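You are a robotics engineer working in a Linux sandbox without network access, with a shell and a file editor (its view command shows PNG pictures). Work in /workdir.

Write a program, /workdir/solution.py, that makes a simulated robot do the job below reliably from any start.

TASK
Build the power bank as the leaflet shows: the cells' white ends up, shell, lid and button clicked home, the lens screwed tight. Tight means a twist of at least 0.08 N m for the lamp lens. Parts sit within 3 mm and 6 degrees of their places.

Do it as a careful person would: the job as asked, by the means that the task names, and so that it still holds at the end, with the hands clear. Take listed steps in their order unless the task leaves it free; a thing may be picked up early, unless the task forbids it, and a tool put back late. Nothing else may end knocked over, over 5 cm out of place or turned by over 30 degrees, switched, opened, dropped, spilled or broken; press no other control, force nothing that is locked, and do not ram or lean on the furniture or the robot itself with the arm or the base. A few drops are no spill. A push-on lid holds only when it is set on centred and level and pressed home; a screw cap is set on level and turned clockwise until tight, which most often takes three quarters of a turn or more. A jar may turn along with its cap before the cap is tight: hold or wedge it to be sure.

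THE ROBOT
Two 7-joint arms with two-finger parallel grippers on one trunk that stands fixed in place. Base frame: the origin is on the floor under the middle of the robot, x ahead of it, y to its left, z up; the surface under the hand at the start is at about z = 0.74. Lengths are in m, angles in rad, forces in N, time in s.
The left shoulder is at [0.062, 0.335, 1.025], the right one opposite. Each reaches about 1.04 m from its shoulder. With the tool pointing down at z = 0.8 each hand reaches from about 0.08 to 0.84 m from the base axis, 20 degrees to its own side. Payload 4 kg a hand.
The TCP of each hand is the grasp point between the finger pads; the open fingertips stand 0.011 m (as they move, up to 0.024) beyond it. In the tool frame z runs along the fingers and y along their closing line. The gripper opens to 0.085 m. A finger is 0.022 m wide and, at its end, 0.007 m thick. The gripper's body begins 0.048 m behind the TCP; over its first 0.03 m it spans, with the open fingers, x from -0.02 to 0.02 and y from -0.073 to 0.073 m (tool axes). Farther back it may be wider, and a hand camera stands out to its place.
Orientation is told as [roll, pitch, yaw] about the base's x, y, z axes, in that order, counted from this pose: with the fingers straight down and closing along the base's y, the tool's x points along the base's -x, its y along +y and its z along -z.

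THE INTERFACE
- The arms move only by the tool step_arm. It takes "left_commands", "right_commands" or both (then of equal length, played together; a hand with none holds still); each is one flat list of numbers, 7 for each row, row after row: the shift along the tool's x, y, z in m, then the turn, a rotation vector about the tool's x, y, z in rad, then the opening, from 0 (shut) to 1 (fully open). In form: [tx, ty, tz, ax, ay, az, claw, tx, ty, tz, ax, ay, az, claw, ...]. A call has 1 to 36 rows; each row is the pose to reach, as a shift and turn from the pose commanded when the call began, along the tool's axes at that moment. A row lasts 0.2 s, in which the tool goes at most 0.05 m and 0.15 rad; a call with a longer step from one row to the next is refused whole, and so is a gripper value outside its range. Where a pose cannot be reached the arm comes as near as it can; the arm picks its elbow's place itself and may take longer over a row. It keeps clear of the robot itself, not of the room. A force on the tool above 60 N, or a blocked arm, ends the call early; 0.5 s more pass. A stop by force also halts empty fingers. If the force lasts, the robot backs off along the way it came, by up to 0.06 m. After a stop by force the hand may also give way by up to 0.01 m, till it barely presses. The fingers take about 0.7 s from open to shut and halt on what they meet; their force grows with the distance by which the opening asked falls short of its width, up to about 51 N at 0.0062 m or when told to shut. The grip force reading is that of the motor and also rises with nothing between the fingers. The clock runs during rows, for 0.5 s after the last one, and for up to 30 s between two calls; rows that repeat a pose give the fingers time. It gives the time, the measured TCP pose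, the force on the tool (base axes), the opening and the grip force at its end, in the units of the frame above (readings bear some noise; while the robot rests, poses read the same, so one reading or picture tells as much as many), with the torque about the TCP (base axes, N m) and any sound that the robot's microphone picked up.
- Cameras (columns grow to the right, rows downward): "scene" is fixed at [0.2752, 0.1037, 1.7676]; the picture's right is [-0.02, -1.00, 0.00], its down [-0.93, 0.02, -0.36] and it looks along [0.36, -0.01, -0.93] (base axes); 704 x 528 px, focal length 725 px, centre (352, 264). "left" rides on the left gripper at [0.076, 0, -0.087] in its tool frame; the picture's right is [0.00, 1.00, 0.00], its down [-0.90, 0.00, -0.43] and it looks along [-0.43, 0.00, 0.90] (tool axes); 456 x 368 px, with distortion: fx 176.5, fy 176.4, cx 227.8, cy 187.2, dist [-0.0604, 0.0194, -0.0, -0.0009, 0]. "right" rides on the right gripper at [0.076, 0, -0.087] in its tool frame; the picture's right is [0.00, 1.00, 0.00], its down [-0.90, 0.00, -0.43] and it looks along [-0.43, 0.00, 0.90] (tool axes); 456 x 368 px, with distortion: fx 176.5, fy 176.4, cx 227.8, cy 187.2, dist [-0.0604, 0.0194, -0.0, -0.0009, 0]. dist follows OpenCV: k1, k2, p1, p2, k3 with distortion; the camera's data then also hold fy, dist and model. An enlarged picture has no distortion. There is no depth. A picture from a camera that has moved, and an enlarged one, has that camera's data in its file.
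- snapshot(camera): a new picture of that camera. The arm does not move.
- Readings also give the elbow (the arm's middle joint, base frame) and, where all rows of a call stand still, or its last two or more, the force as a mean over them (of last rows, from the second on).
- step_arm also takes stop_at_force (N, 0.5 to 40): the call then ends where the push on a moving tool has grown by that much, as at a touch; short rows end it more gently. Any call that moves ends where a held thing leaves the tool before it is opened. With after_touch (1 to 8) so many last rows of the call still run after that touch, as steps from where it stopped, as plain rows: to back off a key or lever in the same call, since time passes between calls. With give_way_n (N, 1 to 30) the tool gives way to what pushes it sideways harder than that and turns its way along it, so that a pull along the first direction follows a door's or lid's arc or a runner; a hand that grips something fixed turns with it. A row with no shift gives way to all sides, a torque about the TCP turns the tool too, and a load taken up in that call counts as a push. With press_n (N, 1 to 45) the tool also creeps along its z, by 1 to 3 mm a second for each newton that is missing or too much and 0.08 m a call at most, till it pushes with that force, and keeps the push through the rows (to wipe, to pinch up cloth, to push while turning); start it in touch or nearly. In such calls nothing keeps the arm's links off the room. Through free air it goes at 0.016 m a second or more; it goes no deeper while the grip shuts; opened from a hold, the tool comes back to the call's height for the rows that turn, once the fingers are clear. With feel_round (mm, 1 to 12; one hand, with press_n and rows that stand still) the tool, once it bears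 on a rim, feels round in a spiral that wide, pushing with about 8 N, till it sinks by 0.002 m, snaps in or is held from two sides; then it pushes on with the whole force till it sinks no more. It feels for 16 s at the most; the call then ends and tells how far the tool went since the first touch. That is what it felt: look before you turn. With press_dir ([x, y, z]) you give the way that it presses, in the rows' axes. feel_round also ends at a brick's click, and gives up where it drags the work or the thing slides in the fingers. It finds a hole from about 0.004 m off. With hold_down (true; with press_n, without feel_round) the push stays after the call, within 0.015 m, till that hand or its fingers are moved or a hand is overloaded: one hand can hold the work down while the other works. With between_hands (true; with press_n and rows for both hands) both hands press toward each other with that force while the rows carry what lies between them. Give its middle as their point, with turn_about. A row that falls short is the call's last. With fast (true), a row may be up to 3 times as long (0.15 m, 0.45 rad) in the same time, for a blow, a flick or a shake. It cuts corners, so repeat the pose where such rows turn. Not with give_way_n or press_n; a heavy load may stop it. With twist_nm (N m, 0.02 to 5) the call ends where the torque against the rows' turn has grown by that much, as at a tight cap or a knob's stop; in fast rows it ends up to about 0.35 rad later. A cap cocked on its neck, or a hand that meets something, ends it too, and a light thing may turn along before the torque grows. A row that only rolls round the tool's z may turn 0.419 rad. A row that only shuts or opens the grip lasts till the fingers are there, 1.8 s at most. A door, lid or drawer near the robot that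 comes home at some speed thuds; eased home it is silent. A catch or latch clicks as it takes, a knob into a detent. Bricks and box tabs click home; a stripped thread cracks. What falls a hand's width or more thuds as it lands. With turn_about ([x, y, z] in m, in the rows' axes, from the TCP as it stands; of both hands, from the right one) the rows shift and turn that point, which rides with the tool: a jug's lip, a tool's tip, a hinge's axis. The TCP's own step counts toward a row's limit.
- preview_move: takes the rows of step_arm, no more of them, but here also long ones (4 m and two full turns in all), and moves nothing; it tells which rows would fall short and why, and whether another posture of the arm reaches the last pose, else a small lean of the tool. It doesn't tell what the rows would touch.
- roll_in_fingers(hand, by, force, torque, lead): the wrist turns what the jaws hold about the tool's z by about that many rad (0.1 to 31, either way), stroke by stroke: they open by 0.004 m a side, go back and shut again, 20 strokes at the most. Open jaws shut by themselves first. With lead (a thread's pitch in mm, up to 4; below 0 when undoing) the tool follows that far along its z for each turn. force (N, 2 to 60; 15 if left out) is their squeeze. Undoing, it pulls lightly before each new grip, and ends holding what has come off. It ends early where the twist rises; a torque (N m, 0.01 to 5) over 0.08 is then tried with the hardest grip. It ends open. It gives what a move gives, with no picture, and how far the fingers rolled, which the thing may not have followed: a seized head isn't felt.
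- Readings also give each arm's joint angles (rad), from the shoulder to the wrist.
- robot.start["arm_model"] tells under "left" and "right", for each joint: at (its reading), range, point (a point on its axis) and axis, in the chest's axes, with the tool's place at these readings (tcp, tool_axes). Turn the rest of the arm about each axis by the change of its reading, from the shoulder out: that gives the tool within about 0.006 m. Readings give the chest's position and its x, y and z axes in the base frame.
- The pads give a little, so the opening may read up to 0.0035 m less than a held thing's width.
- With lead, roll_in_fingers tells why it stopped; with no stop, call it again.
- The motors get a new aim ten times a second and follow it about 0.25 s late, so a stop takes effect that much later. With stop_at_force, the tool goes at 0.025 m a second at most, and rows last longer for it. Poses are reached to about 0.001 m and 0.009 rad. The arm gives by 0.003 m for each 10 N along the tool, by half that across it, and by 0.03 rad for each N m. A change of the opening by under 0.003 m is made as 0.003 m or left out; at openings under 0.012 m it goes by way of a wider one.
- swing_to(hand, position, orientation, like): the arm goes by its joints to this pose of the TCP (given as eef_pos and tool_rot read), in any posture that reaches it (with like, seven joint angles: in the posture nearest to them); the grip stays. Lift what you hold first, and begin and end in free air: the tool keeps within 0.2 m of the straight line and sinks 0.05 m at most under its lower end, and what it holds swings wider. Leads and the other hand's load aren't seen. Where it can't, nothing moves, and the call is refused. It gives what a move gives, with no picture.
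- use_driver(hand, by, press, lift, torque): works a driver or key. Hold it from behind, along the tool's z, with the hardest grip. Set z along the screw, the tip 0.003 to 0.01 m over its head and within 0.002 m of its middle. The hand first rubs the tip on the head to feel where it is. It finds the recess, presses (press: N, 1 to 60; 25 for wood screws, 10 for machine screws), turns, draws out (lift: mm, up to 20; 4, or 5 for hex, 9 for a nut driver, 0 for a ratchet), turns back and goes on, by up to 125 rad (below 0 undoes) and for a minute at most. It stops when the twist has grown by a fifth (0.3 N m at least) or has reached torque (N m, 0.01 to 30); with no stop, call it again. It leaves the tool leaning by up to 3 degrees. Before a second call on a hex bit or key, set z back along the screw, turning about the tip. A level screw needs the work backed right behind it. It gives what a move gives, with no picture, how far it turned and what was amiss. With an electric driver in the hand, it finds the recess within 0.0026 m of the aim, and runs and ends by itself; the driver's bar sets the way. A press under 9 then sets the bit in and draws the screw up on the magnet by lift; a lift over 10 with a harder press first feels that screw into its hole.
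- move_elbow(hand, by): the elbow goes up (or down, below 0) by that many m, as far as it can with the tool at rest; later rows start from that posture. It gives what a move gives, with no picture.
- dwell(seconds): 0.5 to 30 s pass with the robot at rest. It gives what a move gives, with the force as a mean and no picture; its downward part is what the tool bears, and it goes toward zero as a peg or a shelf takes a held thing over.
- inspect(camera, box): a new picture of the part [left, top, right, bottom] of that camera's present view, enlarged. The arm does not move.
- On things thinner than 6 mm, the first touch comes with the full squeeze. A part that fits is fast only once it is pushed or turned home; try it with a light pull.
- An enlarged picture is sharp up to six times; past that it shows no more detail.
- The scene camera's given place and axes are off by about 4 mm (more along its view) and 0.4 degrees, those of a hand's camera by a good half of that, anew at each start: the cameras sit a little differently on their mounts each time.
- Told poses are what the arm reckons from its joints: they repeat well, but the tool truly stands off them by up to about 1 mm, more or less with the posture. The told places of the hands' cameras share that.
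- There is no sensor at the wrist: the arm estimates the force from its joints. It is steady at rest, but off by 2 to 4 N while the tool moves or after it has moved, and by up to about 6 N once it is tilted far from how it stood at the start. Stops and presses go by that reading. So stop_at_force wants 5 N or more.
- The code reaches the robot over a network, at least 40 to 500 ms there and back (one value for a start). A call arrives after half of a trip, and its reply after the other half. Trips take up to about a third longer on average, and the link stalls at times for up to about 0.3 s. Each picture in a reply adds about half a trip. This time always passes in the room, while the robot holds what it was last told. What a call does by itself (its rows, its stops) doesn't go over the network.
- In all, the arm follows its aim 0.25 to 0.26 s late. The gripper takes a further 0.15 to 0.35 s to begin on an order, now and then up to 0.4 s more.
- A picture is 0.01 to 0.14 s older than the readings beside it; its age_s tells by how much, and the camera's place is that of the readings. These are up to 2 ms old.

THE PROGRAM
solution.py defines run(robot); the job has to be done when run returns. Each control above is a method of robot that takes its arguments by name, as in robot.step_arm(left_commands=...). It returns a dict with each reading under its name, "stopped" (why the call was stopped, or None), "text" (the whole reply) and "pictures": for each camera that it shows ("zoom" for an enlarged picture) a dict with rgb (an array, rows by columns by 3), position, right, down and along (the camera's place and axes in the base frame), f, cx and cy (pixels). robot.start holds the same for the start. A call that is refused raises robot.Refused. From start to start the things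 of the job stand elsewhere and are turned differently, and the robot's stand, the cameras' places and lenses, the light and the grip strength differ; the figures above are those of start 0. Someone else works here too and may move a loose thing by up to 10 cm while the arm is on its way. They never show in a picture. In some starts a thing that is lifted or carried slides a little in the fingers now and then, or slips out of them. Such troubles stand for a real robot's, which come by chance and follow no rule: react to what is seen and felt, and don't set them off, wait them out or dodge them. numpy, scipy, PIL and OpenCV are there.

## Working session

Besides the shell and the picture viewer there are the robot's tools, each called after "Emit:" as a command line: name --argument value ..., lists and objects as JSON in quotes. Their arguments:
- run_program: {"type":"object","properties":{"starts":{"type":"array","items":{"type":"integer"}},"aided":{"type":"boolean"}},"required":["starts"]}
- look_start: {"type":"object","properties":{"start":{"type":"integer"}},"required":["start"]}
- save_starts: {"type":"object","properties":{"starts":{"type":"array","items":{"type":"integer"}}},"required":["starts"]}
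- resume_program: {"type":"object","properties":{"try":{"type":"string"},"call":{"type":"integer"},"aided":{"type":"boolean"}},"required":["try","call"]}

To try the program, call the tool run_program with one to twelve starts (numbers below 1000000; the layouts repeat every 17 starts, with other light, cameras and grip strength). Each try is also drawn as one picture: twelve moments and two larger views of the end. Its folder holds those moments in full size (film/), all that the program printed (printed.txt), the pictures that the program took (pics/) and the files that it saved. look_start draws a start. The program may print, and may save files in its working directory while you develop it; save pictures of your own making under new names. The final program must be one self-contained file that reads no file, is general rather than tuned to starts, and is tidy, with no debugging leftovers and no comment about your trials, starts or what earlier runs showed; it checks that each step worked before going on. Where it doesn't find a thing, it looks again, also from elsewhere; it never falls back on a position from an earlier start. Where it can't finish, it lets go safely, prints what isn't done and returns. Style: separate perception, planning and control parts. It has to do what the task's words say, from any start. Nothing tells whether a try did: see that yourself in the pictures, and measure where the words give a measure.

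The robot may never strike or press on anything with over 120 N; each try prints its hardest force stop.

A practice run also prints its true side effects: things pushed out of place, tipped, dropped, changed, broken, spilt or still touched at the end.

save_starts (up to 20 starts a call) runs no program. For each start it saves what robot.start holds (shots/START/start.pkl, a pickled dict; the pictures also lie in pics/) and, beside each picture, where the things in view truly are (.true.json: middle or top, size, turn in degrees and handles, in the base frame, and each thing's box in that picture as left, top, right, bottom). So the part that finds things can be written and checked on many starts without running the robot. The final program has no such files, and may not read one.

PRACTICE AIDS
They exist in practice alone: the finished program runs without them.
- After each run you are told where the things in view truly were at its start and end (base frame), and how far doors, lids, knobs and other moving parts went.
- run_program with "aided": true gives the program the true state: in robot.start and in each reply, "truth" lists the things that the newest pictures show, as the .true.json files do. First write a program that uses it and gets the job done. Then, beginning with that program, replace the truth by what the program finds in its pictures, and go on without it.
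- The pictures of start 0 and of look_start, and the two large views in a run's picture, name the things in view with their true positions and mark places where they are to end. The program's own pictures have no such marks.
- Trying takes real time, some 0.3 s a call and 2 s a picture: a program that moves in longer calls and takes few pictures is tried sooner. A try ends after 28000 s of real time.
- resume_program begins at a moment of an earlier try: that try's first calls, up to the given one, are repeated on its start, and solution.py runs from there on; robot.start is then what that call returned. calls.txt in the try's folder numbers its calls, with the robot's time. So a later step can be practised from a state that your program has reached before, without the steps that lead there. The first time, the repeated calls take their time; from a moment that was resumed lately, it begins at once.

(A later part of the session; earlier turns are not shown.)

Emit:
run_program --starts '[100,101,102,103,104,105,106,107,108,109,110,111]' --aided false

```text
start 100: the program ran to its end; ended at 726 s after 344 calls; force stops 0; side effects: none; picture: runs/028_start100/film.png
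truly, at the start (base frame, m): lithium cell middle [0.537, 0.335, 0.778], turned 72.0 degrees; lithium cell middle [0.49, 0.164, 0.778], turned -136.0 degrees; lithium cell middle [0.491, 0.093, 0.778], turned 50.0 degrees; lithium cell middle [0.686, -0.029, 0.778], turned -48.0 degrees; lithium cell middle [0.638, 0.101, 0.778], turned -133.0 degrees; lithium cell middle [0.738, 0.278, 0.778], turned 12.0 degrees; contact cover middle [0.677, 0.245, 0.755], turned 76.0 degrees; charging board middle [0.685, -0.13, 0.759], turned -90.0 degrees; power bank shell middle [0.576, -0.147, 0.774], turned -140.0 degrees; power bank lid middle [0.697, -0.309, 0.755], turned 154.0 degrees; power button middle [0.469, -0.193, 0.753], turned -161.0 degrees; lamp lens middle [0.584, -0.266, 0.755], turned -24.0 degrees; cell holder middle [0.595, 0.03, 0.756], turned -90.0 degrees; green work mat middle [0.61, 0.03, 0.747], turned -90.0 degrees; mini computer middle [0.492, 0.647, 0.774], turned -90.0 degrees
truly, at the end (base frame, m): lithium cell middle [0.607, 0.054, 0.783], turned -16.0 degrees; lithium cell middle [0.607, 0.031, 0.783], turned -150.0 degrees; lithium cell middle [0.584, 0.006, 0.783], turned 51.0 degrees; lithium cell middle [0.607, 0.007, 0.783], turned 11.0 degrees; lithium cell middle [0.584, 0.055, 0.783], turned -151.0 degrees; lithium cell middle [0.584, 0.031, 0.783], turned 24.0 degrees; contact cover middle [0.596, 0.031, 0.818], turned -90.0 degrees; charging board middle [0.596, 0.03, 0.825], turned -90.0 degrees; power bank shell middle [0.596, 0.031, 0.795], turned -90.0 degrees; power bank lid middle [0.596, 0.031, 0.838], turned -90.0 degrees; power button middle [0.596, 0.004, 0.844], turned 180.0 degrees; lamp lens middle [0.596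, 0.054, 0.852], turned -6.0 degrees; mini computer middle [0.492, 0.647, 0.774], turned -90.0 degrees; white plug middle [0.377, 0.619, 0.751], turned -90.0 degrees; white plug middle [0.377, 0.711, 0.751], turned -90.0 degrees; white lead middle [0.283, 0.665, 0.749]

start 101: the program ran to its end; ended at 1218 s after 469 calls; force stops 0; side effects: none; picture: runs/028_start101/film.png
truly, at the start (base frame, m): lithium cell middle [0.532, 0.084, 0.778], turned -149.0 degrees; lithium cell middle [0.515, 0.357, 0.778], turned -28.0 degrees; lithium cell middle [0.503, 0.302, 0.778], turned -84.0 degrees; lithium cell middle [0.676, 0.027, 0.778], turned -48.0 degrees; lithium cell middle [0.717, 0.076, 0.778], turned 125.0 degrees; lithium cell middle [0.715, 0.264, 0.778], turned -146.0 degrees; contact cover middle [0.654, 0.246, 0.755], turned -109.0 degrees; charging board middle [0.685, -0.13, 0.759], turned -90.0 degrees; power bank shell middle [0.582, -0.126, 0.774], turned -67.0 degrees; power bank lid middle [0.693, -0.278, 0.756], turned 42.0 degrees; power button middle [0.475, -0.257, 0.753], turned 164.0 degrees; lamp lens middle [0.502, -0.098, 0.755], turned 29.0 degrees; cell holder middle [0.595, 0.03, 0.756], turned -90.0 degrees; green work mat middle [0.61, 0.03, 0.747], turned -90.0 degrees; power bank leaflet middle [0.871, 0.046, 0.873], turned -90.0 degrees
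truly, at the end (base frame, m): lithium cell middle [0.607, 0.007, 0.783], turned -103.0 degrees; lithium cell middle [0.584, 0.03, 0.783], turned -15.0 degrees; lithium cell middle [0.584, 0.006, 0.783], turned -39.0 degrees; lithium cell middle [0.607, 0.054, 0.783], turned 36.0 degrees; lithium cell middle [0.584, 0.055, 0.783], turned -4.0 degrees; contact cover middle [0.596, 0.031, 0.818], turned 90.0 degrees; charging board middle [0.595, 0.03, 0.825], turned -90.0 degrees; power bank shell middle [0.596, 0.031, 0.795], turned -90.0 degrees; power bank lid middle [0.596, 0.031, 0.838], turned -90.0 degrees; power button middle [0.596, 0.004, 0.844], turned 180.0 degrees; lamp lens middle [0.596, 0.054, 0.852], turned 45.0 degrees; mini computer middle [0.492, 0.647, 0.774], turned -90.0 degrees
cell: stopped in row 5 (left hand): the held thing left the tool; the commanded pose is now the measured one
cell: stopped in row 10 (left hand): the held thing left the tool; the commanded pose is now the measured one
cover: stopped in row 22 (left hand): the held thing left the tool; the commanded pose is now the measured one

start 102: the program ran to its end; ended at 825 s after 404 calls; force stops 0; side effects: none; picture: runs/028_start102/film.png
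truly, at the start (base frame, m): lithium cell middle [0.587, 0.458, 0.778], turned -87.0 degrees; lithium cell middle [0.518, -0.009, 0.778], turned -137.0 degrees; lithium cell middle [0.522, 0.434, 0.778], turned 77.0 degrees; lithium cell middle [0.616, 0.251, 0.778], turned -112.0 degrees; lithium cell middle [0.742, 0.118, 0.778], turned -96.0 degrees; lithium cell middle [0.694, 0.437, 0.778], turned 158.0 degrees; contact cover middle [0.74, 0.315, 0.755], turned -104.0 degrees; charging board middle [0.735, -0.03, 0.759], turned -90.0 degrees; power bank shell middle [0.615, -0.035, 0.783], turned -94.0 degrees; power bank lid middle [0.758, -0.204, 0.756], turned 164.0 degrees; power button middle [0.523, -0.179, 0.753], turned -148.0 degrees; lamp lens middle [0.644, -0.192, 0.755], turned -164.0 degrees; cell holder middle [0.645, 0.13, 0.756], turned -90.0 degrees; green work mat middle [0.66, 0.13, 0.747], turned -90.0 degrees
truly, at the end (base frame, m): lithium cell middle [0.658, 0.153, 0.783], turned 167.0 degrees; lithium cell middle [0.634, 0.129, 0.783], turned -105.0 degrees; lithium cell middle [0.657, 0.105, 0.783], turned -28.0 degrees; lithium cell middle [0.658, 0.129, 0.783], turned -112.0 degrees; lithium cell middle [0.634, 0.153, 0.783], turned 98.0 degrees; contact cover middle [0.646, 0.129, 0.818], turned 90.0 degrees; charging board middle [0.646, 0.129, 0.825], turned -90.0 degrees; power bank shell middle [0.646, 0.129, 0.795], turned -90.0 degrees; power bank lid middle [0.646, 0.129, 0.838], turned -90.0 degrees; power button middle [0.646, 0.102, 0.844], turned -90.0 degrees; lamp lens middle [0.646, 0.152, 0.852], turned -178.0 degrees; white plug middle [0.427, 0.719, 0.751], turned -90.0 degrees; mini computer middle [0.542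, 0.747, 0.774], turned -90.0 degrees; white lead middle [0.334, 0.765, 0.749]

start 103: the program ran to its end; ended at 1025 s after 424 calls; force stops 0; side effects: none; picture: runs/028_start103/film.png
truly, at the start (base frame, m): lithium cell middle [0.606, 0.177, 0.778], turned 77.0 degrees; lithium cell middle [0.587, 0.121, 0.778], turned 165.0 degrees; lithium cell middle [0.5, 0.356, 0.772], turned 136.0 degrees; lithium cell middle [0.731, 0.006, 0.778], turned -134.0 degrees; lithium cell middle [0.747, 0.095, 0.778], turned 179.0 degrees; lithium cell middle [0.695, 0.339, 0.778], turned 107.0 degrees; contact cover middle [0.769, 0.199, 0.755], turned 44.0 degrees; charging board middle [0.735, -0.08, 0.759], turned -90.0 degrees; power bank shell middle [0.615, -0.085, 0.783], turned -94.0 degrees; power bank lid middle [0.744, -0.215, 0.756], turned 168.0 degrees; power button middle [0.532, -0.259, 0.747], turned 67.0 degrees; lamp lens middle [0.553, 0.064, 0.755], turned -152.0 degrees; cell holder middle [0.645, 0.08, 0.756], turned -90.0 degrees; green work mat middle [0.66, 0.08, 0.747], turned -90.0 degrees
truly, at the end (base frame, m): lithium cell middle [0.657, 0.056, 0.783], turned -1.0 degrees; lithium cell middle [0.634, 0.08, 0.783], turned 180.0 degrees; lithium cell middle [0.657, 0.08, 0.783], turned 109.0 degrees; lithium cell middle [0.657, 0.104, 0.783], turned 108.0 degrees; lithium cell middle [0.634, 0.104, 0.783], turned 63.0 degrees; contact cover middle [0.646, 0.08, 0.818], turned -90.0 degrees; charging board middle [0.646, 0.08, 0.825], turned -90.0 degrees; power bank shell middle [0.645, 0.08, 0.795], turned -90.0 degrees; power bank lid middle [0.645, 0.08, 0.838], turned -90.0 degrees; power button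 middle [0.645, 0.053, 0.844], turned 180.0 degrees; lamp lens middle [0.645, 0.103, 0.852], turned -149.0 degrees; mini computer middle [0.542, 0.697, 0.774], turned -90.0 degrees

start 104: the program ran to its end; ended at 1137 s after 492 calls; force stops 0; side effects: none; picture: runs/028_start104/film.png
truly, at the start (base frame, m): lithium cell middle [0.428, 0.212, 0.749], turned -91.0 degrees; lithium cell middle [0.51, -0.149, 0.778], turned 161.0 degrees; lithium cell middle [0.484, 0.054, 0.778], turned 152.0 degrees; lithium cell middle [0.75, 0.042, 0.778], turned 120.0 degrees; lithium cell middle [0.621, 0.121, 0.778], turned -26.0 degrees; lithium cell middle [0.632, 0.228, 0.778], turned -99.0 degrees; contact cover middle [0.707, -0.049, 0.755], turned -39.0 degrees; charging board middle [0.685, -0.23, 0.759], turned -90.0 degrees; power bank shell middle [0.611, -0.283, 0.774], turned 96.0 degrees; power bank lid middle [0.629, -0.403, 0.756], turned -37.0 degrees; power button middle [0.48, -0.301, 0.753], turned 157.0 degrees; lamp lens middle [0.531, -0.078, 0.755], turned 40.0 degrees; cell holder middle [0.595, -0.07, 0.756], turned -90.0 degrees; green work mat middle [0.61, -0.07, 0.747], turned -90.0 degrees; power bank leaflet middle [0.877, -0.14, 0.873], turned -90.0 degrees
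truly, at the end (base frame, m): lithium cell middle [0.584, -0.045, 0.783], turned 176.0 degrees; lithium cell middle [0.607, -0.069, 0.783], turned 162.0 degrees; lithium cell middle [0.585, -0.07, 0.783], turned 107.0 degrees; lithium cell middle [0.607, -0.045, 0.783], turned 48.0 degrees; lithium cell middle [0.607, -0.093, 0.783], turned 3.0 degrees; lithium cell middle [0.585, -0.093, 0.783], turned -39.0 degrees; charging board middle [0.596, -0.069, 0.825], turned -90.0 degrees; power bank shell middle [0.596, -0.069, 0.795], turned 90.0 degrees; power bank lid middle [0.596, -0.069, 0.838], turned -90.0 degrees; power button middle [0.596, -0.096, 0.844], turned 180.0 degrees; lamp lens middle [0.596, -0.046, 0.852], turned 56.0 degrees; mini computer middle [0.492, 0.547, 0.774], turned -90.0 degrees; white plug middle [0.377, 0.519, 0.751], turned -90.0 degrees; white plug middle [0.377, 0.611, 0.751], turned -90.0 degrees; white lead middle [0.284, 0.565, 0.749]; brown work mat middle [0.38, 0.775, 0.747], turned -90.0 degrees
cell: stopped in row 7 (left hand): the held thing left the tool; the commanded pose is now the measured one

start 105: the program ran to its end; ended at 940 s after 403 calls; force stops 0; side effects: none; picture: runs/028_start105/film.png
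truly, at the start (base frame, m): lithium cell middle [0.463, 0.356, 0.778], turned -162.0 degrees; lithium cell middle [0.53, 0.448, 0.778], turned -130.0 degrees; lithium cell middle [0.532, 0.191, 0.778], turned -20.0 degrees; lithium cell middle [0.706, 0.095, 0.778], turned -45.0 degrees; lithium cell middle [0.667, 0.251, 0.778], turned 96.0 degrees; lithium cell middle [0.706, 0.383, 0.778], turned 11.0 degrees; contact cover middle [0.732, 0.274, 0.755], turned 83.0 degrees; charging board middle [0.685, -0.03, 0.759], turned -90.0 degrees; power bank shell middle [0.565, -0.08, 0.774], turned 135.0 degrees; power bank lid middle [0.719, -0.167, 0.756], turned -166.0 degrees; power button middle [0.45, -0.139, 0.749], turned -113.0 degrees; lamp lens middle [0.606, -0.212, 0.752], turned 45.0 degrees; cell holder middle [0.595, 0.13, 0.756], turned -90.0 degrees; green work mat middle [0.61, 0.13, 0.747], turned -90.0 degrees
truly, at the end (base frame, m): lithium cell middle [0.608, 0.105, 0.783], turned 108.0 degrees; lithium cell middle [0.585, 0.105, 0.783], turned -100.0 degrees; lithium cell middle [0.585, 0.153, 0.783], turned -51.0 degrees; lithium cell middle [0.585, 0.13, 0.783], turned -31.0 degrees; lithium cell middle [0.608, 0.13, 0.783], turned 97.0 degrees; lithium cell middle [0.607, 0.154, 0.783], turned -79.0 degrees; contact cover middle [0.596, 0.13, 0.818], turned -90.0 degrees; charging board middle [0.597, 0.13, 0.825], turned -90.0 degrees; power bank shell middle [0.596, 0.13, 0.795], turned -90.0 degrees; power bank lid middle [0.596, 0.13, 0.838], turned -90.0 degrees; power button middle [0.596, 0.103, 0.844], turned 180.0 degrees; lamp lens middle [0.596, 0.153, 0.852], turned 18.0 degrees; mini computer middle [0.492, 0.747,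 0.774], turned -90.0 degrees; white plug middle [0.377, 0.719, 0.751], turned -90.0 degrees; white lead middle [0.284, 0.765, 0.749]; white plug middle [0.377, 0.811, 0.751], turned -90.0 degrees

start 106: the program ran to its end; ended at 1132 s after 447 calls; force stops 0; side effects: none; picture: runs/028_start106/film.png
truly, at the start (base frame, m): lithium cell middle [0.546, -0.153, 0.778], turned 162.0 degrees; lithium cell middle [0.576, 0.231, 0.778], turned 134.0 degrees; lithium cell middle [0.576, 0.016, 0.778], turned -45.0 degrees; lithium cell middle [0.719, -0.105, 0.778], turned 100.0 degrees; lithium cell middle [0.684, 0.09, 0.778], turned 14.0 degrees; lithium cell middle [0.666, 0.266, 0.778], turned 144.0 degrees; contact cover middle [0.753, 0.06, 0.755], turned 167.0 degrees; charging board middle [0.735, -0.18, 0.759], turned -90.0 degrees; power bank shell middle [0.624, -0.134, 0.774], turned -82.0 degrees; power bank lid middle [0.731, -0.346, 0.756], turned -118.0 degrees; power button middle [0.542, -0.366, 0.747], turned -167.0 degrees; lamp lens middle [0.582, -0.317, 0.755], turned 116.0 degrees; cell holder middle [0.645, -0.02, 0.756], turned -90.0 degrees; green work mat middle [0.66, -0.02, 0.747], turned -90.0 degrees; power bank leaflet middle [0.925, -0.006, 0.873], turned -90.0 degrees
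truly, at the end (base frame, m): lithium cell middle [0.657, -0.019, 0.783], turned 164.0 degrees; lithium cell middle [0.657, 0.005, 0.783], turned 61.0 degrees; lithium cell middle [0.657, -0.043, 0.783], turned 15.0 degrees; lithium cell middle [0.634, -0.043, 0.783], turned 132.0 degrees; lithium cell middle [0.634, -0.019, 0.783], turned 43.0 degrees; lithium cell middle [0.633, 0.005, 0.783], turned 100.0 degrees; contact cover middle [0.645, -0.019, 0.818], turned 91.0 degrees; charging board middle [0.645, -0.02, 0.825], turned -90.0 degrees; power bank shell middle [0.645, -0.019, 0.795], turned 91.0 degrees; power bank lid middle [0.645, -0.019, 0.838], turned -90.0 degrees; power button middle [0.645, -0.046, 0.844], turned -180.0 degrees; lamp lens middle [0.645, 0.004, 0.852], turned 149.0 degrees; mini computer middle [0.542, 0.597, 0.774], turned -90.0 degrees; brown work mat middle [0.43, 0.825, 0.747], turned -90.0 degrees

start 107: the program ran to its end; ended at 1090 s after 470 calls; force stops 0; side effects: none; picture: runs/028_start107/film.png
truly, at the start (base frame, m): lithium cell middle [0.502, 0.219, 0.778], turned 95.0 degrees; lithium cell middle [0.428, 0.482, 0.749], turned 83.0 degrees; lithium cell middle [0.47, 0.344, 0.778], turned -174.0 degrees; lithium cell middle [0.752, -0.026, 0.778], turned -47.0 degrees; lithium cell middle [0.632, 0.039, 0.778], turned 99.0 degrees; lithium cell middle [0.716, 0.386, 0.778], turned 79.0 degrees; contact cover middle [0.718, 0.159, 0.755], turned 121.0 degrees; charging board middle [0.685, -0.03, 0.759], turned -90.0 degrees; power bank shell middle [0.565, -0.035, 0.783], turned -94.0 degrees; power bank lid middle [0.74, -0.173, 0.756], turned -172.0 degrees; power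 button middle [0.507, -0.106, 0.753], turned 71.0 degrees; lamp lens middle [0.496, 0.076, 0.755], turned 90.0 degrees; cell holder middle [0.595, 0.13, 0.756], turned -90.0 degrees; green work mat middle [0.61, 0.13, 0.747], turned -90.0 degrees; power bank leaflet middle [0.875, 0.13, 0.873], turned -90.0 degrees
truly, at the end (base frame, m): lithium cell middle [0.607, 0.153, 0.783], turned 21.0 degrees; lithium cell middle [0.584, 0.153, 0.783], turned 34.0 degrees; lithium cell middle [0.584, 0.129, 0.783], turned -174.0 degrees; lithium cell middle [0.584, 0.106, 0.783], turned 72.0 degrees; lithium cell middle [0.607, 0.13, 0.783], turned 113.0 degrees; lithium cell middle [0.607, 0.106, 0.783], turned -13.0 degrees; contact cover middle [0.596, 0.13, 0.818], turned 90.0 degrees; charging board middle [0.595, 0.13, 0.825], turned -90.0 degrees; power bank shell middle [0.595, 0.13, 0.795], turned -90.0 degrees; power bank lid middle [0.595, 0.13, 0.838], turned -90.0 degrees; power button middle [0.595, 0.103, 0.844], turned 90.0 degrees; lamp lens middle [0.595, 0.153, 0.852], turned 91.0 degrees; mini computer middle [0.492, 0.747, 0.774], turned -90.0 degrees
button: the fingers did not get hold of the button

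start 108: the program ran to its end; ended at 1323 s after 564 calls; force stops 0; side effects: none; picture: runs/028_start108/film.png
truly, at the start (base frame, m): lithium cell middle [0.547, -0.056, 0.778], turned 27.0 degrees; lithium cell middle [0.562, 0.448, 0.749], turned 4.0 degrees; lithium cell middle [0.527, 0.248, 0.778], turned 72.0 degrees; lithium cell middle [0.712, 0.001, 0.778], turned 148.0 degrees; lithium cell middle [0.673, 0.237, 0.778], turned 149.0 degrees; lithium cell middle [0.626, 0.349, 0.778], turned -25.0 degrees; contact cover middle [0.753, 0.27, 0.755], turned 99.0 degrees; charging board middle [0.735, -0.08, 0.759], turned -90.0 degrees; power bank shell middle [0.635, -0.044, 0.774], turned -157.0 degrees; power bank lid middle [0.79, -0.257, 0.755], turned 160.0 degrees; power button middle [0.529, -0.205, 0.753], turned 35.0 degrees; lamp lens middle [0.679, -0.226, 0.755], turned 148.0 degrees; cell holder middle [0.645, 0.08, 0.756], turned -90.0 degrees; green work mat middle [0.66, 0.08, 0.747], turned -90.0 degrees
truly, at the end (base frame, m): lithium cell middle [0.634, 0.08, 0.783], turned 73.0 degrees; lithium cell middle [0.634, 0.104, 0.783], turned -102.0 degrees; lithium cell middle [0.657, 0.055, 0.783], turned -4.0 degrees; lithium cell middle [0.657, 0.08, 0.783], turned 134.0 degrees; lithium cell middle [0.658, 0.104, 0.783], turned -121.0 degrees; contact cover middle [0.646, 0.08, 0.818], turned 89.0 degrees; charging board middle [0.646, 0.079, 0.825], turned -91.0 degrees; power bank shell middle [0.646, 0.08, 0.795], turned 90.0 degrees; power bank lid middle [0.646, 0.08, 0.838], turned -90.0 degrees; power button middle [0.645, 0.053, 0.844], turned 90.0 degrees; lamp lens middle [0.646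, 0.103, 0.852], turned 176.0 degrees; white plug middle [0.427, 0.669, 0.751], turned -90.0 degrees; mini computer middle [0.542, 0.697, 0.774], turned -90.0 degrees; white lead middle [0.333, 0.715, 0.749]
lid: stopped in row 5 (left hand): the held thing left the tool; the commanded pose is now the measured one
lens: the fingers did not get hold of the lens

start 109: the program ran to its end; ended at 946 s after 441 calls; force stops 0; side effects: none; picture: runs/028_start109/film.png
truly, at the start (base frame, m): lithium cell middle [0.558, 0.18, 0.778], turned -74.0 degrees; lithium cell middle [0.516, 0.259, 0.778], turned 58.0 degrees; lithium cell middle [0.561, 0.07, 0.778], turned 37.0 degrees; lithium cell middle [0.71, 0.027, 0.778], turned 155.0 degrees; lithium cell middle [0.681, 0.145, 0.778], turned -104.0 degrees; lithium cell middle [0.709, 0.219, 0.778], turned 55.0 degrees; contact cover middle [0.784, 0.125, 0.755], turned -94.0 degrees; charging board middle [0.735, -0.18, 0.759], turned -90.0 degrees; power bank shell middle [0.619, -0.126, 0.774], turned 109.0 degrees; power bank lid middle [0.514, -0.178, 0.756], turned 155.0 degrees; power button middle [0.47, -0.326, 0.747], turned 111.0 degrees; lamp lens middle [0.78, -0.316, 0.755], turned -166.0 degrees; cell holder middle [0.645, -0.02, 0.756], turned -90.0 degrees; green work mat middle [0.66, -0.02, 0.747], turned -90.0 degrees; white plug middle [0.427, 0.569, 0.751], turned -90.0 degrees; mini computer middle [0.542, 0.597, 0.774], turned -90.0 degrees
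truly, at the end (base frame, m): lithium cell middle [0.657, -0.043, 0.783], turned -30.0 degrees; lithium cell middle [0.634, -0.019, 0.783], turned 70.0 degrees; lithium cell middle [0.634, 0.004, 0.783], turned 23.0 degrees; lithium cell middle [0.657, -0.02, 0.783], turned -119.0 degrees; lithium cell middle [0.657, 0.004, 0.783], turned -20.0 degrees; contact cover middle [0.646, -0.02, 0.818], turned -90.0 degrees; charging board middle [0.646, -0.02, 0.825], turned -90.0 degrees; power bank shell middle [0.645, -0.02, 0.795], turned 90.0 degrees; power bank lid middle [0.645, -0.02, 0.838], turned -90.0 degrees; power button middle [0.645, -0.047, 0.844], turned 89.0 degrees; lamp lens middle [0.646, 0.003, 0.852], turned -136.0 degrees; white plug middle [0.427, 0.569, 0.751], turned -90.0 degrees; mini computer middle [0.542, 0.597, 0.774], turned -90.0 degrees; white plug middle [0.427, 0.661, 0.751], turned -90.0 degrees; white lead middle [0.334, 0.615, 0.749]; brown work mat middle [0.43, 0.825, 0.747], turned -90.0 degrees

start 110: the program ran to its end; ended at 1065 s after 473 calls; force stops 0; side effects: none; picture: runs/028_start110/film.png
truly, at the start (base frame, m): lithium cell middle [0.589, 0.117, 0.778], turned -76.0 degrees; lithium cell middle [0.523, 0.359, 0.778], turned -168.0 degrees; lithium cell middle [0.555, 0.406, 0.778], turned 92.0 degrees; lithium cell middle [0.665, 0.199, 0.778], turned -54.0 degrees; lithium cell middle [0.741, 0.016, 0.778], turned 128.0 degrees; lithium cell middle [0.599, 0.334, 0.778], turned 47.0 degrees; contact cover middle [0.772, 0.179, 0.755], turned 117.0 degrees; charging board middle [0.735, -0.08, 0.759], turned -90.0 degrees; power bank shell middle [0.631, -0.023, 0.774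], turned -28.0 degrees; power bank lid middle [0.722, -0.239, 0.756], turned -66.0 degrees; power button middle [0.454, -0.135, 0.747], turned 164.0 degrees; lamp lens middle [0.797, -0.221, 0.755], turned -41.0 degrees; cell holder middle [0.645, 0.08, 0.756], turned -90.0 degrees; green work mat middle [0.66, 0.08, 0.747], turned -90.0 degrees
truly, at the end (base frame, m): lithium cell middle [0.658, 0.104, 0.783], turned -151.0 degrees; lithium cell middle [0.634, 0.08, 0.783], turned -167.0 degrees; lithium cell middle [0.657, 0.055, 0.783], turned 1.0 degrees; lithium cell middle [0.657, 0.08, 0.783], turned -68.0 degrees; lithium cell middle [0.635, 0.103, 0.783], turned 2.0 degrees; contact cover middle [0.646, 0.08, 0.818], turned 90.0 degrees; charging board middle [0.646, 0.079, 0.825], turned -90.0 degrees; power bank shell middle [0.646, 0.08, 0.795], turned -90.0 degrees; power bank lid middle [0.646, 0.08, 0.838], turned -90.0 degrees; power button middle [0.646, 0.053, 0.844], turned -90.0 degrees; lamp lens middle [0.646, 0.103, 0.852], turned 66.0 degrees; white plug middle [0.427, 0.669, 0.751], turned -90.0 degrees; mini computer middle [0.542, 0.697, 0.774], turned -90.0 degrees

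start 111: the program ran to its end; ended at 820 s after 379 calls; force stops 0; side effects: none; picture: runs/028_start111/film.png
truly, at the start (base frame, m): lithium cell middle [0.483, 0.202, 0.778], turned -15.0 degrees; lithium cell middle [0.524, 0.38, 0.778], turned 31.0 degrees; lithium cell middle [0.526, 0.131, 0.778], turned -171.0 degrees; lithium cell middle [0.627, 0.23, 0.778], turned 70.0 degrees; lithium cell middle [0.582, 0.218, 0.778], turned -170.0 degrees; lithium cell middle [0.706, 0.345, 0.778], turned 105.0 degrees; contact cover middle [0.677, 0.114, 0.755], turned 86.0 degrees; charging board middle [0.685, -0.08, 0.759], turned -90.0 degrees; power bank shell middle [0.598, -0.061, 0.774], turned 36.0 degrees; power bank lid middle [0.655, -0.229, 0.756], turned 46.0 degrees; power button middle [0.38, -0.132, 0.747], turned 79.0 degrees; lamp lens middle [0.499, -0.099, 0.755], turned 135.0 degrees; cell holder middle [0.595, 0.08, 0.756], turned -90.0 degrees; green work mat middle [0.61, 0.08, 0.747], turned -90.0 degrees
truly, at the end (base frame, m): lithium cell middle [0.607, 0.056, 0.783], turned -90.0 degrees; lithium cell middle [0.584, 0.056, 0.783], turned 76.0 degrees; lithium cell middle [0.584, 0.104, 0.783], turned 173.0 degrees; lithium cell middle [0.584, 0.08, 0.783], turned 84.0 degrees; lithium cell middle [0.607, 0.08, 0.783], turned 176.0 degrees; lithium cell middle [0.607, 0.104, 0.783], turned 15.0 degrees; contact cover middle [0.596, 0.08, 0.818], turned 90.0 degrees; charging board middle [0.596, 0.079, 0.825], turned -90.0 degrees; power bank shell middle [0.595, 0.08, 0.795], turned -90.0 degrees; power bank lid middle [0.595, 0.08, 0.838], turned -90.0 degrees; power button middle [0.595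, 0.053, 0.844], turned 90.0 degrees; lamp lens middle [0.596, 0.103, 0.852], turned 151.0 degrees; mini computer middle [0.492, 0.697, 0.774], turned -90.0 degrees; white plug middle [0.377, 0.669, 0.751], turned -90.0 degrees; white plug middle [0.377, 0.761, 0.751], turned -90.0 degrees; white lead middle [0.283, 0.715, 0.749]
```

```bash
cd /workdir && ls runs/028_start101 && ls runs/028_start101/pics | head -20 && ls runs/028_start101/pics | wc -l && head -40 runs/028_start101/calls.txt && cat tmp/six.py && for s in runs/028_start*; do echo "$s: $(cat $s/printed.txt | tr '\n' '|' | cut -c1-300)"; done
```

```text
calls.txt
film
film.png
pics
printed.txt
solution.py
000_left.json
000_left.png
000_right.json
000_right.png
000_scene.json
000_scene.png
004_zoom.json
004_zoom.png
005_zoom.json
005_zoom.png
009_zoom.json
009_zoom.png
010_zoom.json
010_zoom.png
017_zoom.json
017_zoom.png
018_zoom.json
018_zoom.png
019_zoom.json
019_zoom.png
256
1 4.0 s swing_to
2 6.0 s step_arm
3 6.4 s inspect
4 7.5 s inspect
5 12.0 s swing_to
6 14.0 s step_arm
7 14.4 s inspect
8 15.5 s inspect
9 17.6 s step_arm
10 19.8 s swing_to
11 22.6 s step_arm
12 24.4 s step_arm
13 24.9 s inspect
14 25.7 s inspect
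15 26.7 s inspect
16 27.7 s inspect
17 28.6 s inspect
18 31.8 s inspect
19 39.1 s step_arm
20 40.9 s step_arm
21 41.3 s inspect
22 42.2 s inspect
23 43.2 s inspect
24 44.2 s inspect
25 45.2 s inspect
26 49.5 s step_arm
27 52.8 s swing_to
28 56.9 s step_arm
29 58.6 s step_arm
30 59.0 s inspect
31 59.9 s inspect
32 61.6 s inspect
33 64.0 s inspect
34 65.5 s inspect
35 69.7 s inspect
36 77.1 s step_arm
37 78.9 s step_arm
38 79.4 s inspect
39 82.7 s step_arm
40 85.2 s swing_to
# six.py RUNGLOB : the last pictures of the holder (before the cover) and of the shell (before the lid)
import sys,os; sys.path.insert(0,'/workdir/dev')
from off import *
import off
rows=[[],[]]
for path in sorted(glob.glob('/workdir/runs/'+sys.argv[1])):
    run=os.path.basename(path); off._RC.clear(); R=rec(run)
    for row,kind in zip(rows,('holder','shell')):
        rs=[r for r in R.values() if r['tag']=='built' and r['parts'][0][0]==kind and len(r['parts'])==1]
        v,ps=rview(rs[-1]); c=v.project(apply(ps[0].pose,[0,0,.06])); S=170; k=S/2/(66*MM*v.scale(ps[0].middle))
        im=cv2.warpAffine(cv2.GaussianBlur(v.rgb,(0,0),.8).astype(np.uint8),np.array([[k,0,S/2-c[0]*k],[0,k,S/2-c[1]*k]]),(S,S))
        row.append(label(im,run[4:]))
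sheet(rows[0]+rows[1],len(rows[0]))
runs/028_start100: 
runs/028_start101: cell: stopped in row 5 (left hand): the held thing left the tool; the commanded pose is now the measured one|cell: stopped in row 10 (left hand): the held thing left the tool; the commanded pose is now the measured one|cover: stopped in row 22 (left hand): the held thing left the tool; the commanded
runs/028_start102: 
runs/028_start103: 
runs/028_start104: cell: stopped in row 7 (left hand): the held thing left the tool; the commanded pose is now the measured one|
runs/028_start105: 
runs/028_start106: 
runs/028_start107: button: the fingers did not get hold of the button|
runs/028_start108: lid: stopped in row 5 (left hand): the held thing left the tool; the commanded pose is now the measured one|lens: the fingers did not get hold of the lens|
runs/028_start109: 
runs/028_start110: 
runs/028_start111: 
```

```bash
cd /workdir && cat src/g_builder.py
```

```text
class Robot:
    """Both arms at the bench: only one works at a time, and the other is parked."""

    def __init__(self, robot):
        self.arms = {side: Arm(robot, side) for side in Planner.SIDES}
        self.arm = self.arms["right"]
        self.bench = self.planner = self.load = None

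    def set_up(self):
        """Calibrates the cameras, and finds the mat with one hand over each of its ends."""
        views = []
        for stations in ({"right": -0.25, "left": 0.33}, {"right": -0.33, "left": 0.2}, {"left": 0.42, "right": -0.1}):
            for side, y in stations.items():
                arm = self.arms[side]
                arm.swing(self.lookout(y))
                if arm.mount is CAMERA_MOUNT:
                    arm.calibrate()
                views.append(arm.look_wide())
                arm.gains = arm.gains * white_balance(views[-1])
            mat = find_mat(views)
            if mat is not None:
                self.bench = Bench(mat)
                self.planner = Planner(self.bench, {side: arm.kinematics for side, arm in self.arms.items()})
                self.use("left")
                return
        raise Trouble("the mat is not to be seen")

    @staticmethod
    def lookout(y):
        """A pose high over the bench, with the camera toward its middle."""
        return tool_down([0.5, y, 1.05], np.sign(y) * 90 * DEG)

    def use(self, side):
        if self.arm.side != side:
            self.park()
            self.arm = self.arms[side]
        return self.arm

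    def park(self):
        if self.planner:
            self.swing(self.planner.parks[self.arm.side])

    def swing(self, goal):
        """Raises the empty hand and swings it to a high goal, which also undoes any drift of the elbow."""
        arm = self.arm
        arm.move(arm.kinematics.drawn_in(shifted(arm.pose, max(1.02 - arm.pose[2, 3], 0) * Z)))
        arm.swing(goal)

    def travel(self, goal):
        """Takes the working hand and its load to a goal in free air."""
        arm = self.arm
        if arm.wound_up() and not self.load:
            self.swing(self.lookout(0.25 if arm.side == "left" else -0.25))
        reach, opening, path = arm.kinematics.drawn_in, max(arm.opening, arm.width), [arm.pose]
        for stop, roll in self.planner.route(arm.side, arm.pose, arm.joints, goal, opening, self.load):
            path += arm.line(path[-1], stop, roll=roll)
        stopped = arm.play(map(reach, path[1:] + path[-1:]))
        stopped = stopped or arm.play(map(reach, [*arm.line(arm.pose, goal, pace=0.7), goal, goal]))
        miss = difference(arm.pose, reach(goal))
        if stopped or np.linalg.norm(miss[:3]) > 5 * MM or np.linalg.norm(miss[3:]) > 3 * DEG:
            raise Trouble(stopped or f"the {arm.side} arm did not get to its goal")

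    def go_and_look(self, point, height, bearing, slant):
        """Takes a camera to where it sees a point; tells whether one can get there."""
        viewpoint = self.planner.viewpoint(point, height, bearing, slant, self.arm.side)
        if viewpoint:
            self.use(viewpoint[0]).opening = FULL_OPENING
            self.travel(viewpoint[1])
        return bool(viewpoint)


class Scout:
    """Keeps what is known of the bench up to date."""

    LIKELY, SURE, AMPLE_EVIDENCE = 0.48, 0.7, 5.0
    STATIONS = [((x, -30), 0.39) for x in (-300, -100, 100, 300)] + [
        (place, 0.3) for place in [(380, -150), (200, -200), (0, -200), (-200, -200), (-380, -150),
                                   (-380, 60), (-200, 60), (0, 60), (200, 60), (380, 60)]]

    def __init__(self, robot):
        self.robot, self.bench = robot, robot.bench

    def look(self, point, radius, *subjects):
        """A view round a point, that knows what may hide the subjects in it."""
        view, load = self.robot.arm.look_at(point, radius), self.robot.load
        view.parts = [part for part in self.bench.things(*subjects) if np.linalg.norm((part.middle - point)[:2]) < 0.2]
        view.parts += [replace(load, pose=view.tool @ load.pose)] if load else []
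        return view

    def sweep(self, point, radius):
        """Identifies whatever shows round a point and is not known yet; returns the parts that it found."""
        bench, load, found, checked = self.bench, self.robot.load, [], []
        view = self.robot.arm.look(point + box_corners([-radius, -radius, 0], [radius, radius, 0]))
        held = [(view.tool @ load.pose, load.kind.boxes)] if load else []
        masks = colour_masks(view, bench)
        dealt_with = np.linalg.norm(view.on_plane(np.indices(view.size).T, MAT_TOP) - point, axis=-1) > 1.5 * radius
        for _ in range(25):
            known = view.silhouette(held + [part.body for part in bench.things()], 6 * MM)
            blob = next_blob(view, masks, dealt_with | known)
            if blob is None:
                break
            pixels, middle, kinds = blob
            spot = view.on_plane(middle, MAT_TOP + 0.02)
            suspects = [part for part in bench.loose if part.kind is kinds[0] and part not in checked + found
                        and not part.studied and np.linalg.norm(part.middle - spot) < part.kind.radius + 0.02]
            if suspects:
                checked.append(suspects[0])
                self.check(suspects[0])
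                continue
            part = self.make_out(spot, kinds)
            found += [part] if part else []
            shape = view.silhouette([part.body] if part else [], 6 * MM)
            dealt_with |= shape if (shape & pixels).sum() > 0.2 * pixels.sum() else shape | pixels
        return found

    def make_out(self, spot, kinds):
        """Notes and returns the part of one of these kinds that rests at a spot; if none does, notes the spot."""
        kinds = [kind for kind in kinds if kind is CELL or not any(part.kind is kind for part in self.bench.built)]
        if not kinds:
            return None
        view = self.look(spot, 0.012 + 1.3 * max(kind.radius for kind in kinds))
        fit = identify(view, self.bench, kinds, spot)
        if fit.support < self.LIKELY:
            self.bench.puzzles.append((spot, kinds))
            return None
        part = replace(fit.parts[0], doubtful=fit.support < self.SURE or fit.parts[0].upside_down)
        tell_apart([view], part)
        self.bench.add(part)
        return part

    def sweep_at(self, station, height):
        point = apply(self.bench.mat, np.r_[station, 0] * MM)
        if self.robot.go_and_look(point, height, 90 * DEG * np.sign(station[0] + 1), 8 * DEG):
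            self.sweep(point, 0.5 * height)

    def survey(self):
        """Finds what is on the bench, and the holder above all."""
        for station in self.STATIONS:
            if station in self.STATIONS[:4] or not self.bench.built:
                self.sweep_at(*station)
        if not self.bench.built:
            raise Trouble("the holder is not to be seen")

    def study(self, kind, spot, spread=15 * MM):
        """Looks from three sides for a part that may lie about a spot in any attitude; tells whether it is there."""
        bench, radius = self.bench, spread + 0.6 * kind.radius
        hints = [part for part in bench.loose if part.doubtful and np.linalg.norm(part.middle - spot) < kind.radius]
        views = [self.look(spot, radius + kind.radius + 6 * MM, *hints) for bearing in np.array([180, 70, -70]) * DEG
                 if self.robot.go_and_look(spot, 0.22, bearing, 22 * DEG)]
        guesses = [part for part in hints if part.kind is kind]
        fit = locate(views, bench, kind, spot, radius, guesses) if views else Fit([])
        bench.puzzles = [(other, [k for k in kinds if k is not kind or np.linalg.norm(other - spot) > 25 * MM])
                         for other, kinds in bench.puzzles]
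        if fit.support < self.LIKELY:
            return False
        sure = fit.support > 0.56 and fit.evidence > self.AMPLE_EVIDENCE * len(views)
        part = Part(kind, fit.pose, doubtful=not sure, studied=sure)
        tell_apart(views, part)
        bench.loose = [other for other in bench.loose if other not in hints]
        bench.add(part)
        return sure

    def follow_leads(self, kind, leads, studied):
        """Studies each spot not studied yet, until a part of this kind turns up; tells whether one did."""
        for spot in leads:
            if all(np.linalg.norm(spot - other) > 25 * MM for other in studied):
                studied.append(spot)
                if self.study(kind, spot):
                    return True
        return False

    def seek_near(self, kind, last_seen):
        """Seeks a part that was moved or has fallen: round where it was last seen, and round the build if near it."""
        point, build = np.r_[last_seen[:2], MAT_TOP], self.bench.built[-1].middle
        if self.robot.go_and_look(point, 0.32, np.pi, 15 * DEG):
            for part in self.sweep(point, 0.15):
                part.doubtful |= part.kind is kind
        leads = sorted(self.bench.leads(kind), key=lambda lead: np.linalg.norm(lead - point))
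        if not self.follow_leads(kind, [lead for lead in leads if np.linalg.norm(lead - point) < 0.2], []):
            if not self.study(kind, point + 0.02 * Z, 40 * MM) and np.linalg.norm((build - point)[:2]) < 0.18:
                self.study(kind, (build + self.bench.built[0].middle) / 2, 65 * MM)

    def find(self, kind):
        """The loose parts of a kind. If none is known for sure, one is sought all over the bench."""
        def known(doubtful=False):
            return [part for part in self.bench.loose if part.kind is kind and part.doubtful == doubtful]

        studied = []
        for station in [None, *self.STATIONS]:
            if station and not known():
                self.sweep_at(*station)
            if not known():
                self.follow_leads(kind, self.bench.leads(kind), studied)
        if not known() + known(doubtful=True):
            raise Trouble(f"no {kind.name} is to be seen")
        return known() or known(doubtful=True)

    def check(self, part):
        """Looks closely at a loose part and brings its pose up to date; returns the view, or None if it is gone."""
        view = self.look(part.middle, 0.012 + 1.2 * part.kind.radius, part)
        if view.shows(part.skin).mean() < 0.35:
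            part.doubtful = not part.studied
            return view
        fit = kept = vetted([view], refine([view], [part], slack((2, 2, 0.7), 1.5)))
        if part.studied and kept.support > self.LIKELY and alike(kept.parts[0], part, 7 * MM, 15 * DEG):
            tell_apart([view], part)
            return view
        fresh = identify(view, self.bench, [part.kind], part.middle)
        if fresh.parts:
            toppled = not alike(Part(part.kind, aligned(fresh.parts[0], part.pose)), part, np.inf, 45 * DEG)
            margin = -0.1 if toppled and kept.support > self.SURE else 0.05
            fit = kept if kept.support > fresh.support + margin else fresh
        if fit.support < self.LIKELY:
            self.bench.loose.remove(part)
            return None
        seen = Part(part.kind, aligned(fit.parts[0], part.pose))
        part.told_apart &= alike(seen, part, 9 * MM, 15 * DEG)
        part.pose, part.studied = seen.pose, False
        part.doubtful = fit.support < self.SURE or part.upside_down
        tell_apart([view], part)
        self.bench.add(part)
        return view

    def examine(self, part):
        """Looks at a part from its sides until it is clear which way round it is."""
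        views, facing = [], part.pose[:3, 1 if abs(part.pose[2, 1]) < 0.7 else 0]
        bearings = np.arctan2(facing[1], facing[0]) + np.array([0, 180, 90, 270]) * DEG
        for bearing in [*sorted(bearings[:2], key=np.cos), *sorted(bearings[2:], key=np.cos)]:
            if part.told_apart or part not in self.bench.loose:
                break
            if self.robot.go_and_look(part.middle, 0.25, bearing, 30 * DEG):
                views += filter(None, [self.check(part)])
        if views:
            tell_apart(views, part)

    def check_load(self):
        """Measures how the part sits in the fingers."""
        arm, load = self.robot.arm, self.robot.load
        view = arm.look_at(apply(arm.pose, load.middle), 0.01 + 1.1 * load.kind.radius)
        fit = fit_held(view, replace(load, pose=view.tool @ load.pose))
        if fit.support < self.LIKELY:
            raise Trouble(f"the {load.kind.name} does not show in the fingers")
        load.pose = inverse(view.tool) @ aligned(fit.parts[0], view.tool @ load.pose)

    def check_built(self, part):
        """Fits a part of the build, along with the close-fitting parts on it."""
        built = self.bench.built
        group = [part] + [other for other in built[built.index(part) + 1:] if other.kind is not CELL]
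        view = self.look(part.middle, 0.008 + 1.1 * part.kind.radius, *group)
        return polish([view], group, slack((2, 2, 0.5), (0.3, 0.3, 2)))

    def confirm(self, part):
        """Whether a part that was just built in shows in its place, from where the hand is or else from elsewhere."""
        for bearing in (None, np.pi, np.pi / 2, -np.pi / 2):
            if bearing is None or self.robot.go_and_look(part.middle, 0.2, bearing, 10 * DEG):
                fit = self.check_built(part)
                if fit.support > 0.55 and alike(fit.parts[0], part, 3 * MM, 6 * DEG):
                    return True
        return False


class Builder:
    """Takes the leaflet's steps one by one."""

    SQUEEZE, PATIENCE = 7 * MM, 30
    TIGHT, THREAD_PITCH, MOST_TURN = 0.15, 1 * MM, 30.0

    def __init__(self, robot):
        self.robot, self.bench, self.planner, self.scout = robot, robot.bench, robot.planner, Scout(robot)
        self.missed, self.to_press = [], False

    def steps_left(self):
        return STEPS[max(len(self.bench.built) - 1 - self.to_press, 0):]

    def build(self):
        self.scout.survey()
        effort = Counter()
        while self.steps_left():
            seat = self.steps_left()[0]
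            effort[seat] += 1
            if effort[seat] > self.PATIENCE:
                raise Failure(f"the {seat.kind.name} could not be built in")
            try:
                self.advance(seat)
            except Trouble as trouble:
                print(f"{seat.kind.name}: {trouble}")
                effort[seat] += 2
                self.let_go(self.robot.arm.width + 8 * MM)

    def advance(self, seat):
        """Does the next thing toward filling a seat: one carry, or the press that fastens the part there."""
        if self.to_press:
            return self.press_home(self.bench.built[-1], seat.press_gap)
        parts = self.candidates(seat.kind)
        for part in parts:
            if part.told_apart and seat.fastening in (None, "press") and self.bench.in_seat(part, seat):
                self.bench.loose.remove(part)
                return self.note_built(seat, fastened=False)
        leg = self.reach_for(parts, seat) if parts else None
        if leg:
            self.carry(leg, seat)

    def note_built(self, seat, fastened):
        """Counts a part as built in; one that is not fastened has to be seen in its place for that."""
        self.bench.built.append(Part(seat.kind, seat.on(self.bench.built_in(seat.base).pose)))
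        if not fastened and not self.scout.confirm(self.bench.built[-1]):
            self.write_off(self.bench.built[-1])
            raise Trouble("it does not show in its place")
        self.bench.drop_spares(seat.kind)
        self.to_press = seat.fastening == "press" and not fastened

    def write_off(self, part):
        """Takes a part, and those after it, off the list of what is built in, to be sought where they were."""
        while part in self.bench.built:
            lost = self.bench.built.pop()
            self.missed.insert(0, (lost.kind, lost.middle))
        self.to_press = False

    def candidates(self, kind):
        """Seeks what has gone missing; returns loose parts of a kind, at least one of which has been looked at well."""
        while self.missed:
            self.scout.seek_near(*self.missed.pop())
        parts = self.scout.find(kind)
        if any(part.told_apart or part.upside_down for part in parts):
            return parts
        self.scout.examine(parts[0])
        if parts[0] in self.bench.loose:
            return parts[:1]
        self.missed.append((kind, parts[0].middle))
        return []

    def reach_for(self, parts, seat):
        """Plans the next carry and takes the hand over its part. Returns it if all is still as planned there."""
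        leg = self.planner.next_leg(parts, seat)
        if leg is None:
            self.bench.loose.clear()
            self.scout.survey()
            raise Trouble("there is no way to take it")
        self.robot.use(leg.side).opening = leg.grip.opening
        self.robot.travel(leg.tool @ make_pose(-Planner.HOVER * Z))
        part, planned = leg.part, replace(leg.part)
        if self.scout.check(part) is None:
            self.missed.append((planned.kind, planned.middle))
            return None
        self.scout.sweep(np.r_[part.middle[:2], MAT_TOP], 0.08)
        news = part not in self.bench.loose or part.told_apart != planned.told_apart or part.doubtful > planned.doubtful
        as_planned = alike(part, planned, 4 * MM, 6 * DEG) and self.planner.is_clear(leg, part.pose @ leg.spin)
        return leg if as_planned and not news else None

    def carry(self, leg, seat):
        self.take(leg)
        try:
            if leg.ending != "seating":
                return self.set_down(leg, leg.goal)
            fastened = self.put_in(leg, seat)
        except Trouble:
            self.put_back(leg)
            if leg.ending == "seating" and seat.base is COVER and not self.scout.confirm(self.bench.built_in(COVER)):
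                self.write_off(self.bench.built_in(COVER))
            raise
        self.note_built(seat, fastened)

    def put_back(self, leg):
        """Stands a part that is still held where it came from; one that is not, is to be sought below the fingers."""
        for _ in range(3):
            if self.holding(leg.grip):
                try:
                    return self.set_down(leg, leg.part.pose @ leg.spin, unseen=True)
                except Trouble as trouble:
                    print(f"{leg.part.kind.name}: {trouble}")
        if self.holding(leg.grip):
            self.robot.arm.feel_to(shifted(self.robot.arm.pose, -0.25 * Z), near=0.0, speed=0.025)
        self.missed.append((leg.part.kind, self.robot.arm.pose[:3, 3]))

    def holding(self, grip):
        least = max(grip.width - 4.5 * MM, 0.4 * grip.width)
        return self.robot.load is not None and least < self.robot.arm.width < grip.width + 2.5 * MM

    def take(self, leg):
        arm, name = self.robot.arm, leg.part.kind.name
        arm.move(leg.tool @ make_pose((5 * MM - Planner.HOVER) * Z))
        if not arm.feel_to(leg.tool, near=2.5 * MM, speed=0.025):
            raise Trouble(f"the fingers met something on their way to the {name}")
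        arm.set_opening(leg.grip.width - self.SQUEEZE)
        self.robot.load = Part(leg.part.kind, inverse(leg.grip.tool), leg.part.told_apart)
        self.bench.loose.remove(leg.part)
        if not self.holding(leg.grip) or arm.move(shifted(arm.pose, 0.02 * Z), pace=0.3):
            self.missed.append((leg.part.kind, leg.part.middle))
            raise Trouble(f"the fingers did not get hold of the {name}")

    def let_go(self, gap):
        arm = self.robot.arm
        arm.set_opening(gap)
        self.robot.load = None
        arm.move(arm.kinematics.drawn_in(arm.pose @ make_pose(-Planner.HOVER * Z)), pace=0.4)

    def set_down(self, leg, goal, unseen=False):
        """Stands the load on the bench."""
        arm, load = self.robot.arm, self.robot.load
        spot, will_tip = apply(goal, load.kind.middle), leg.ending == "tipping" or 0.1 < abs(goal[2, 2]) < 0.99
        self.robot.travel(shifted(goal @ inverse(load.pose), 0.06 * Z))
        if not unseen:
            self.scout.sweep(np.r_[spot[:2], MAT_TOP], 0.08)
            has_room = self.bench.has_room(replace(load, pose=goal), self.bench.loose, 0)
            if not (has_room and self.planner.is_clear(leg, goal)):
                raise Trouble("something has come to where it was to be set down")
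            if not will_tip:
                self.scout.check_load()
        tool = goal @ inverse(load.pose)
        arm.move(shifted(tool, 0.02 * Z), pace=0.4)
        arm.feel_to(shifted(tool, -2 * MM * Z), near=5 * MM)
        arm.move(shifted(arm.pose, 1 * MM * Z))
        self.let_go(leg.grip.opening)
        if will_tip:
            self.missed.append((load.kind, spot))
        else:
            self.bench.add(replace(load, pose=goal))

    def put_in(self, leg, seat):
        """Lowers the load into its seat and lets go of it; tells whether it was fastened there while still held."""
        arm, base = self.robot.arm, self.bench.built_in(seat.base)
        spin = inverse(seat.on(base.pose)) @ leg.goal
        above = self.bench.top_of_build() + 10 * MM
        for _ in range(3):
            snaps = arm.snaps
            goal = self.line_up(seat, base, spin, above)
            tool = goal @ inverse(self.robot.load.pose)
            seated = arm.feel_to(shifted(tool, (seat.rest - 3 * MM) * Z), near=5.5 * MM)
            if not self.holding(leg.grip):
                raise Trouble("it has slipped out of the fingers")
            fastened = arm.snaps > snaps
            if seated and seat.fastening == "push":
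                seated = fastened = fastened or arm.press_until_click()
            elif seated and seat.fastening == "screw":
                seated = fastened = self.screw_tight(goal, leg.grip)
            if seated:
                break
            arm.move(shifted(arm.pose, (above - goal[2, 3] + tool[2, 3] - arm.pose[2, 3]) * Z), pace=0.3)
        else:
            raise Trouble("it does not go into its seat")
        self.let_go(leg.grip.width + 8 * MM)
        return fastened

    def line_up(self, seat, base, spin, above):
        """Measures the build and the load, and holds the load at a height over its seat; returns the load's goal."""
        arm, load = self.robot.arm, self.robot.load

        def over(goal):
            return shifted(goal, (above - goal[2, 3]) * Z) @ inverse(load.pose)

        self.robot.travel(self.planner.look_past_load(arm.side, over(seat.on(base.pose) @ spin), arm.width, load))
        goal = seat.on(self.measure_base(base)) @ spin
        self.robot.travel(shifted(over(goal), 8 * MM * Z))
        self.scout.check_load()
        if angle_between(over(goal)[:3, 2], -Z) > 8 * DEG:
            raise Trouble("it has swung in the fingers")
        arm.move(over(goal), pace=0.3)
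        return goal

    def measure_base(self, base):
        """Updates the build's pose from the part that the next one goes on; returns that part's as this arm sees it."""
        fit = self.scout.check_built(base)
        if fit.support < Scout.LIKELY:
            raise Trouble(f"the {base.kind.name} does not show where it was")
        level = make_pose([*fit.pose[:2, 3], base.pose[2, 3]], turn(np.arctan2(fit.pose[1, 0], fit.pose[0, 0]) * Z))
        motion = level @ inverse(base.pose)
        for part in self.bench.built:
            part.pose = motion @ part.pose
        return shifted(level, np.clip(fit.pose[2, 3] - level[2, 3], -1.5 * MM, 1.5 * MM) * Z)

    def screw_tight(self, goal, grip):
        """Takes a new, level grip on the seated load and screws it down. If it binds early or never, undoes it."""
        arm = self.robot.arm
        arm.set_opening(grip.width + 8 * MM)
        arm.move(shifted(goal @ grip.tool, 2 * MM * Z), pace=0.2)
        turned, stopped = arm.screw(self.MOST_TURN, self.TIGHT, self.THREAD_PITCH)
        if "torque" in stopped and turned > 2 * np.pi:
            return True
        if "come off" not in arm.screw(-self.MOST_TURN, 2 * self.TIGHT, self.THREAD_PITCH)[1]:
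            self.let_go(grip.width + 8 * MM)
            raise Failure("the lens is stuck on its thread")
        arm.set_opening(grip.width - self.SQUEEZE)
        self.robot.load.pose = inverse(grip.tool)
        return False

    def press_home(self, part, gap):
        """Presses on a part's top with the fingertips until it clicks."""
        arm = self.robot.arm
        top = part.pose[2, 3] + (14.7 * MM if part.kind is LID else part.kind.high[2])
        yaw = np.arctan2(arm.pose[1, 1], arm.pose[0, 1]) - 90 * DEG
        tool = tool_down([*part.pose[:2, 3], top + fingertip(gap)], yaw)
        for _ in range(3):
            snaps = arm.snaps
            arm.set_opening(gap)
            self.robot.travel(shifted(tool, 8 * MM * Z))
            arm.feel_to(shifted(tool, -2 * MM * Z), near=5 * MM)
            clicked = arm.snaps > snaps or arm.press_until_click()
            arm.move(shifted(tool, Planner.HOVER * Z), pace=0.4)
            arm.set_opening(FULL_OPENING)
            if clicked:
                self.to_press = False
                return
        self.write_off(part)
        raise Trouble("it did not click home")


def run(robot):
    robot, builder = Robot(robot), None
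    try:
        robot.set_up()
        builder = Builder(robot)
        builder.build()
    except (Trouble, Failure) as reason:
        steps = builder.steps_left() if builder else STEPS
        print(f"Stopped: {reason}. Not done: {', '.join(seat.kind.name for seat in steps)}.")
    try:
        robot.park()
    except Trouble as trouble:
        print(f"The hand could not be parked: {trouble}.")
```

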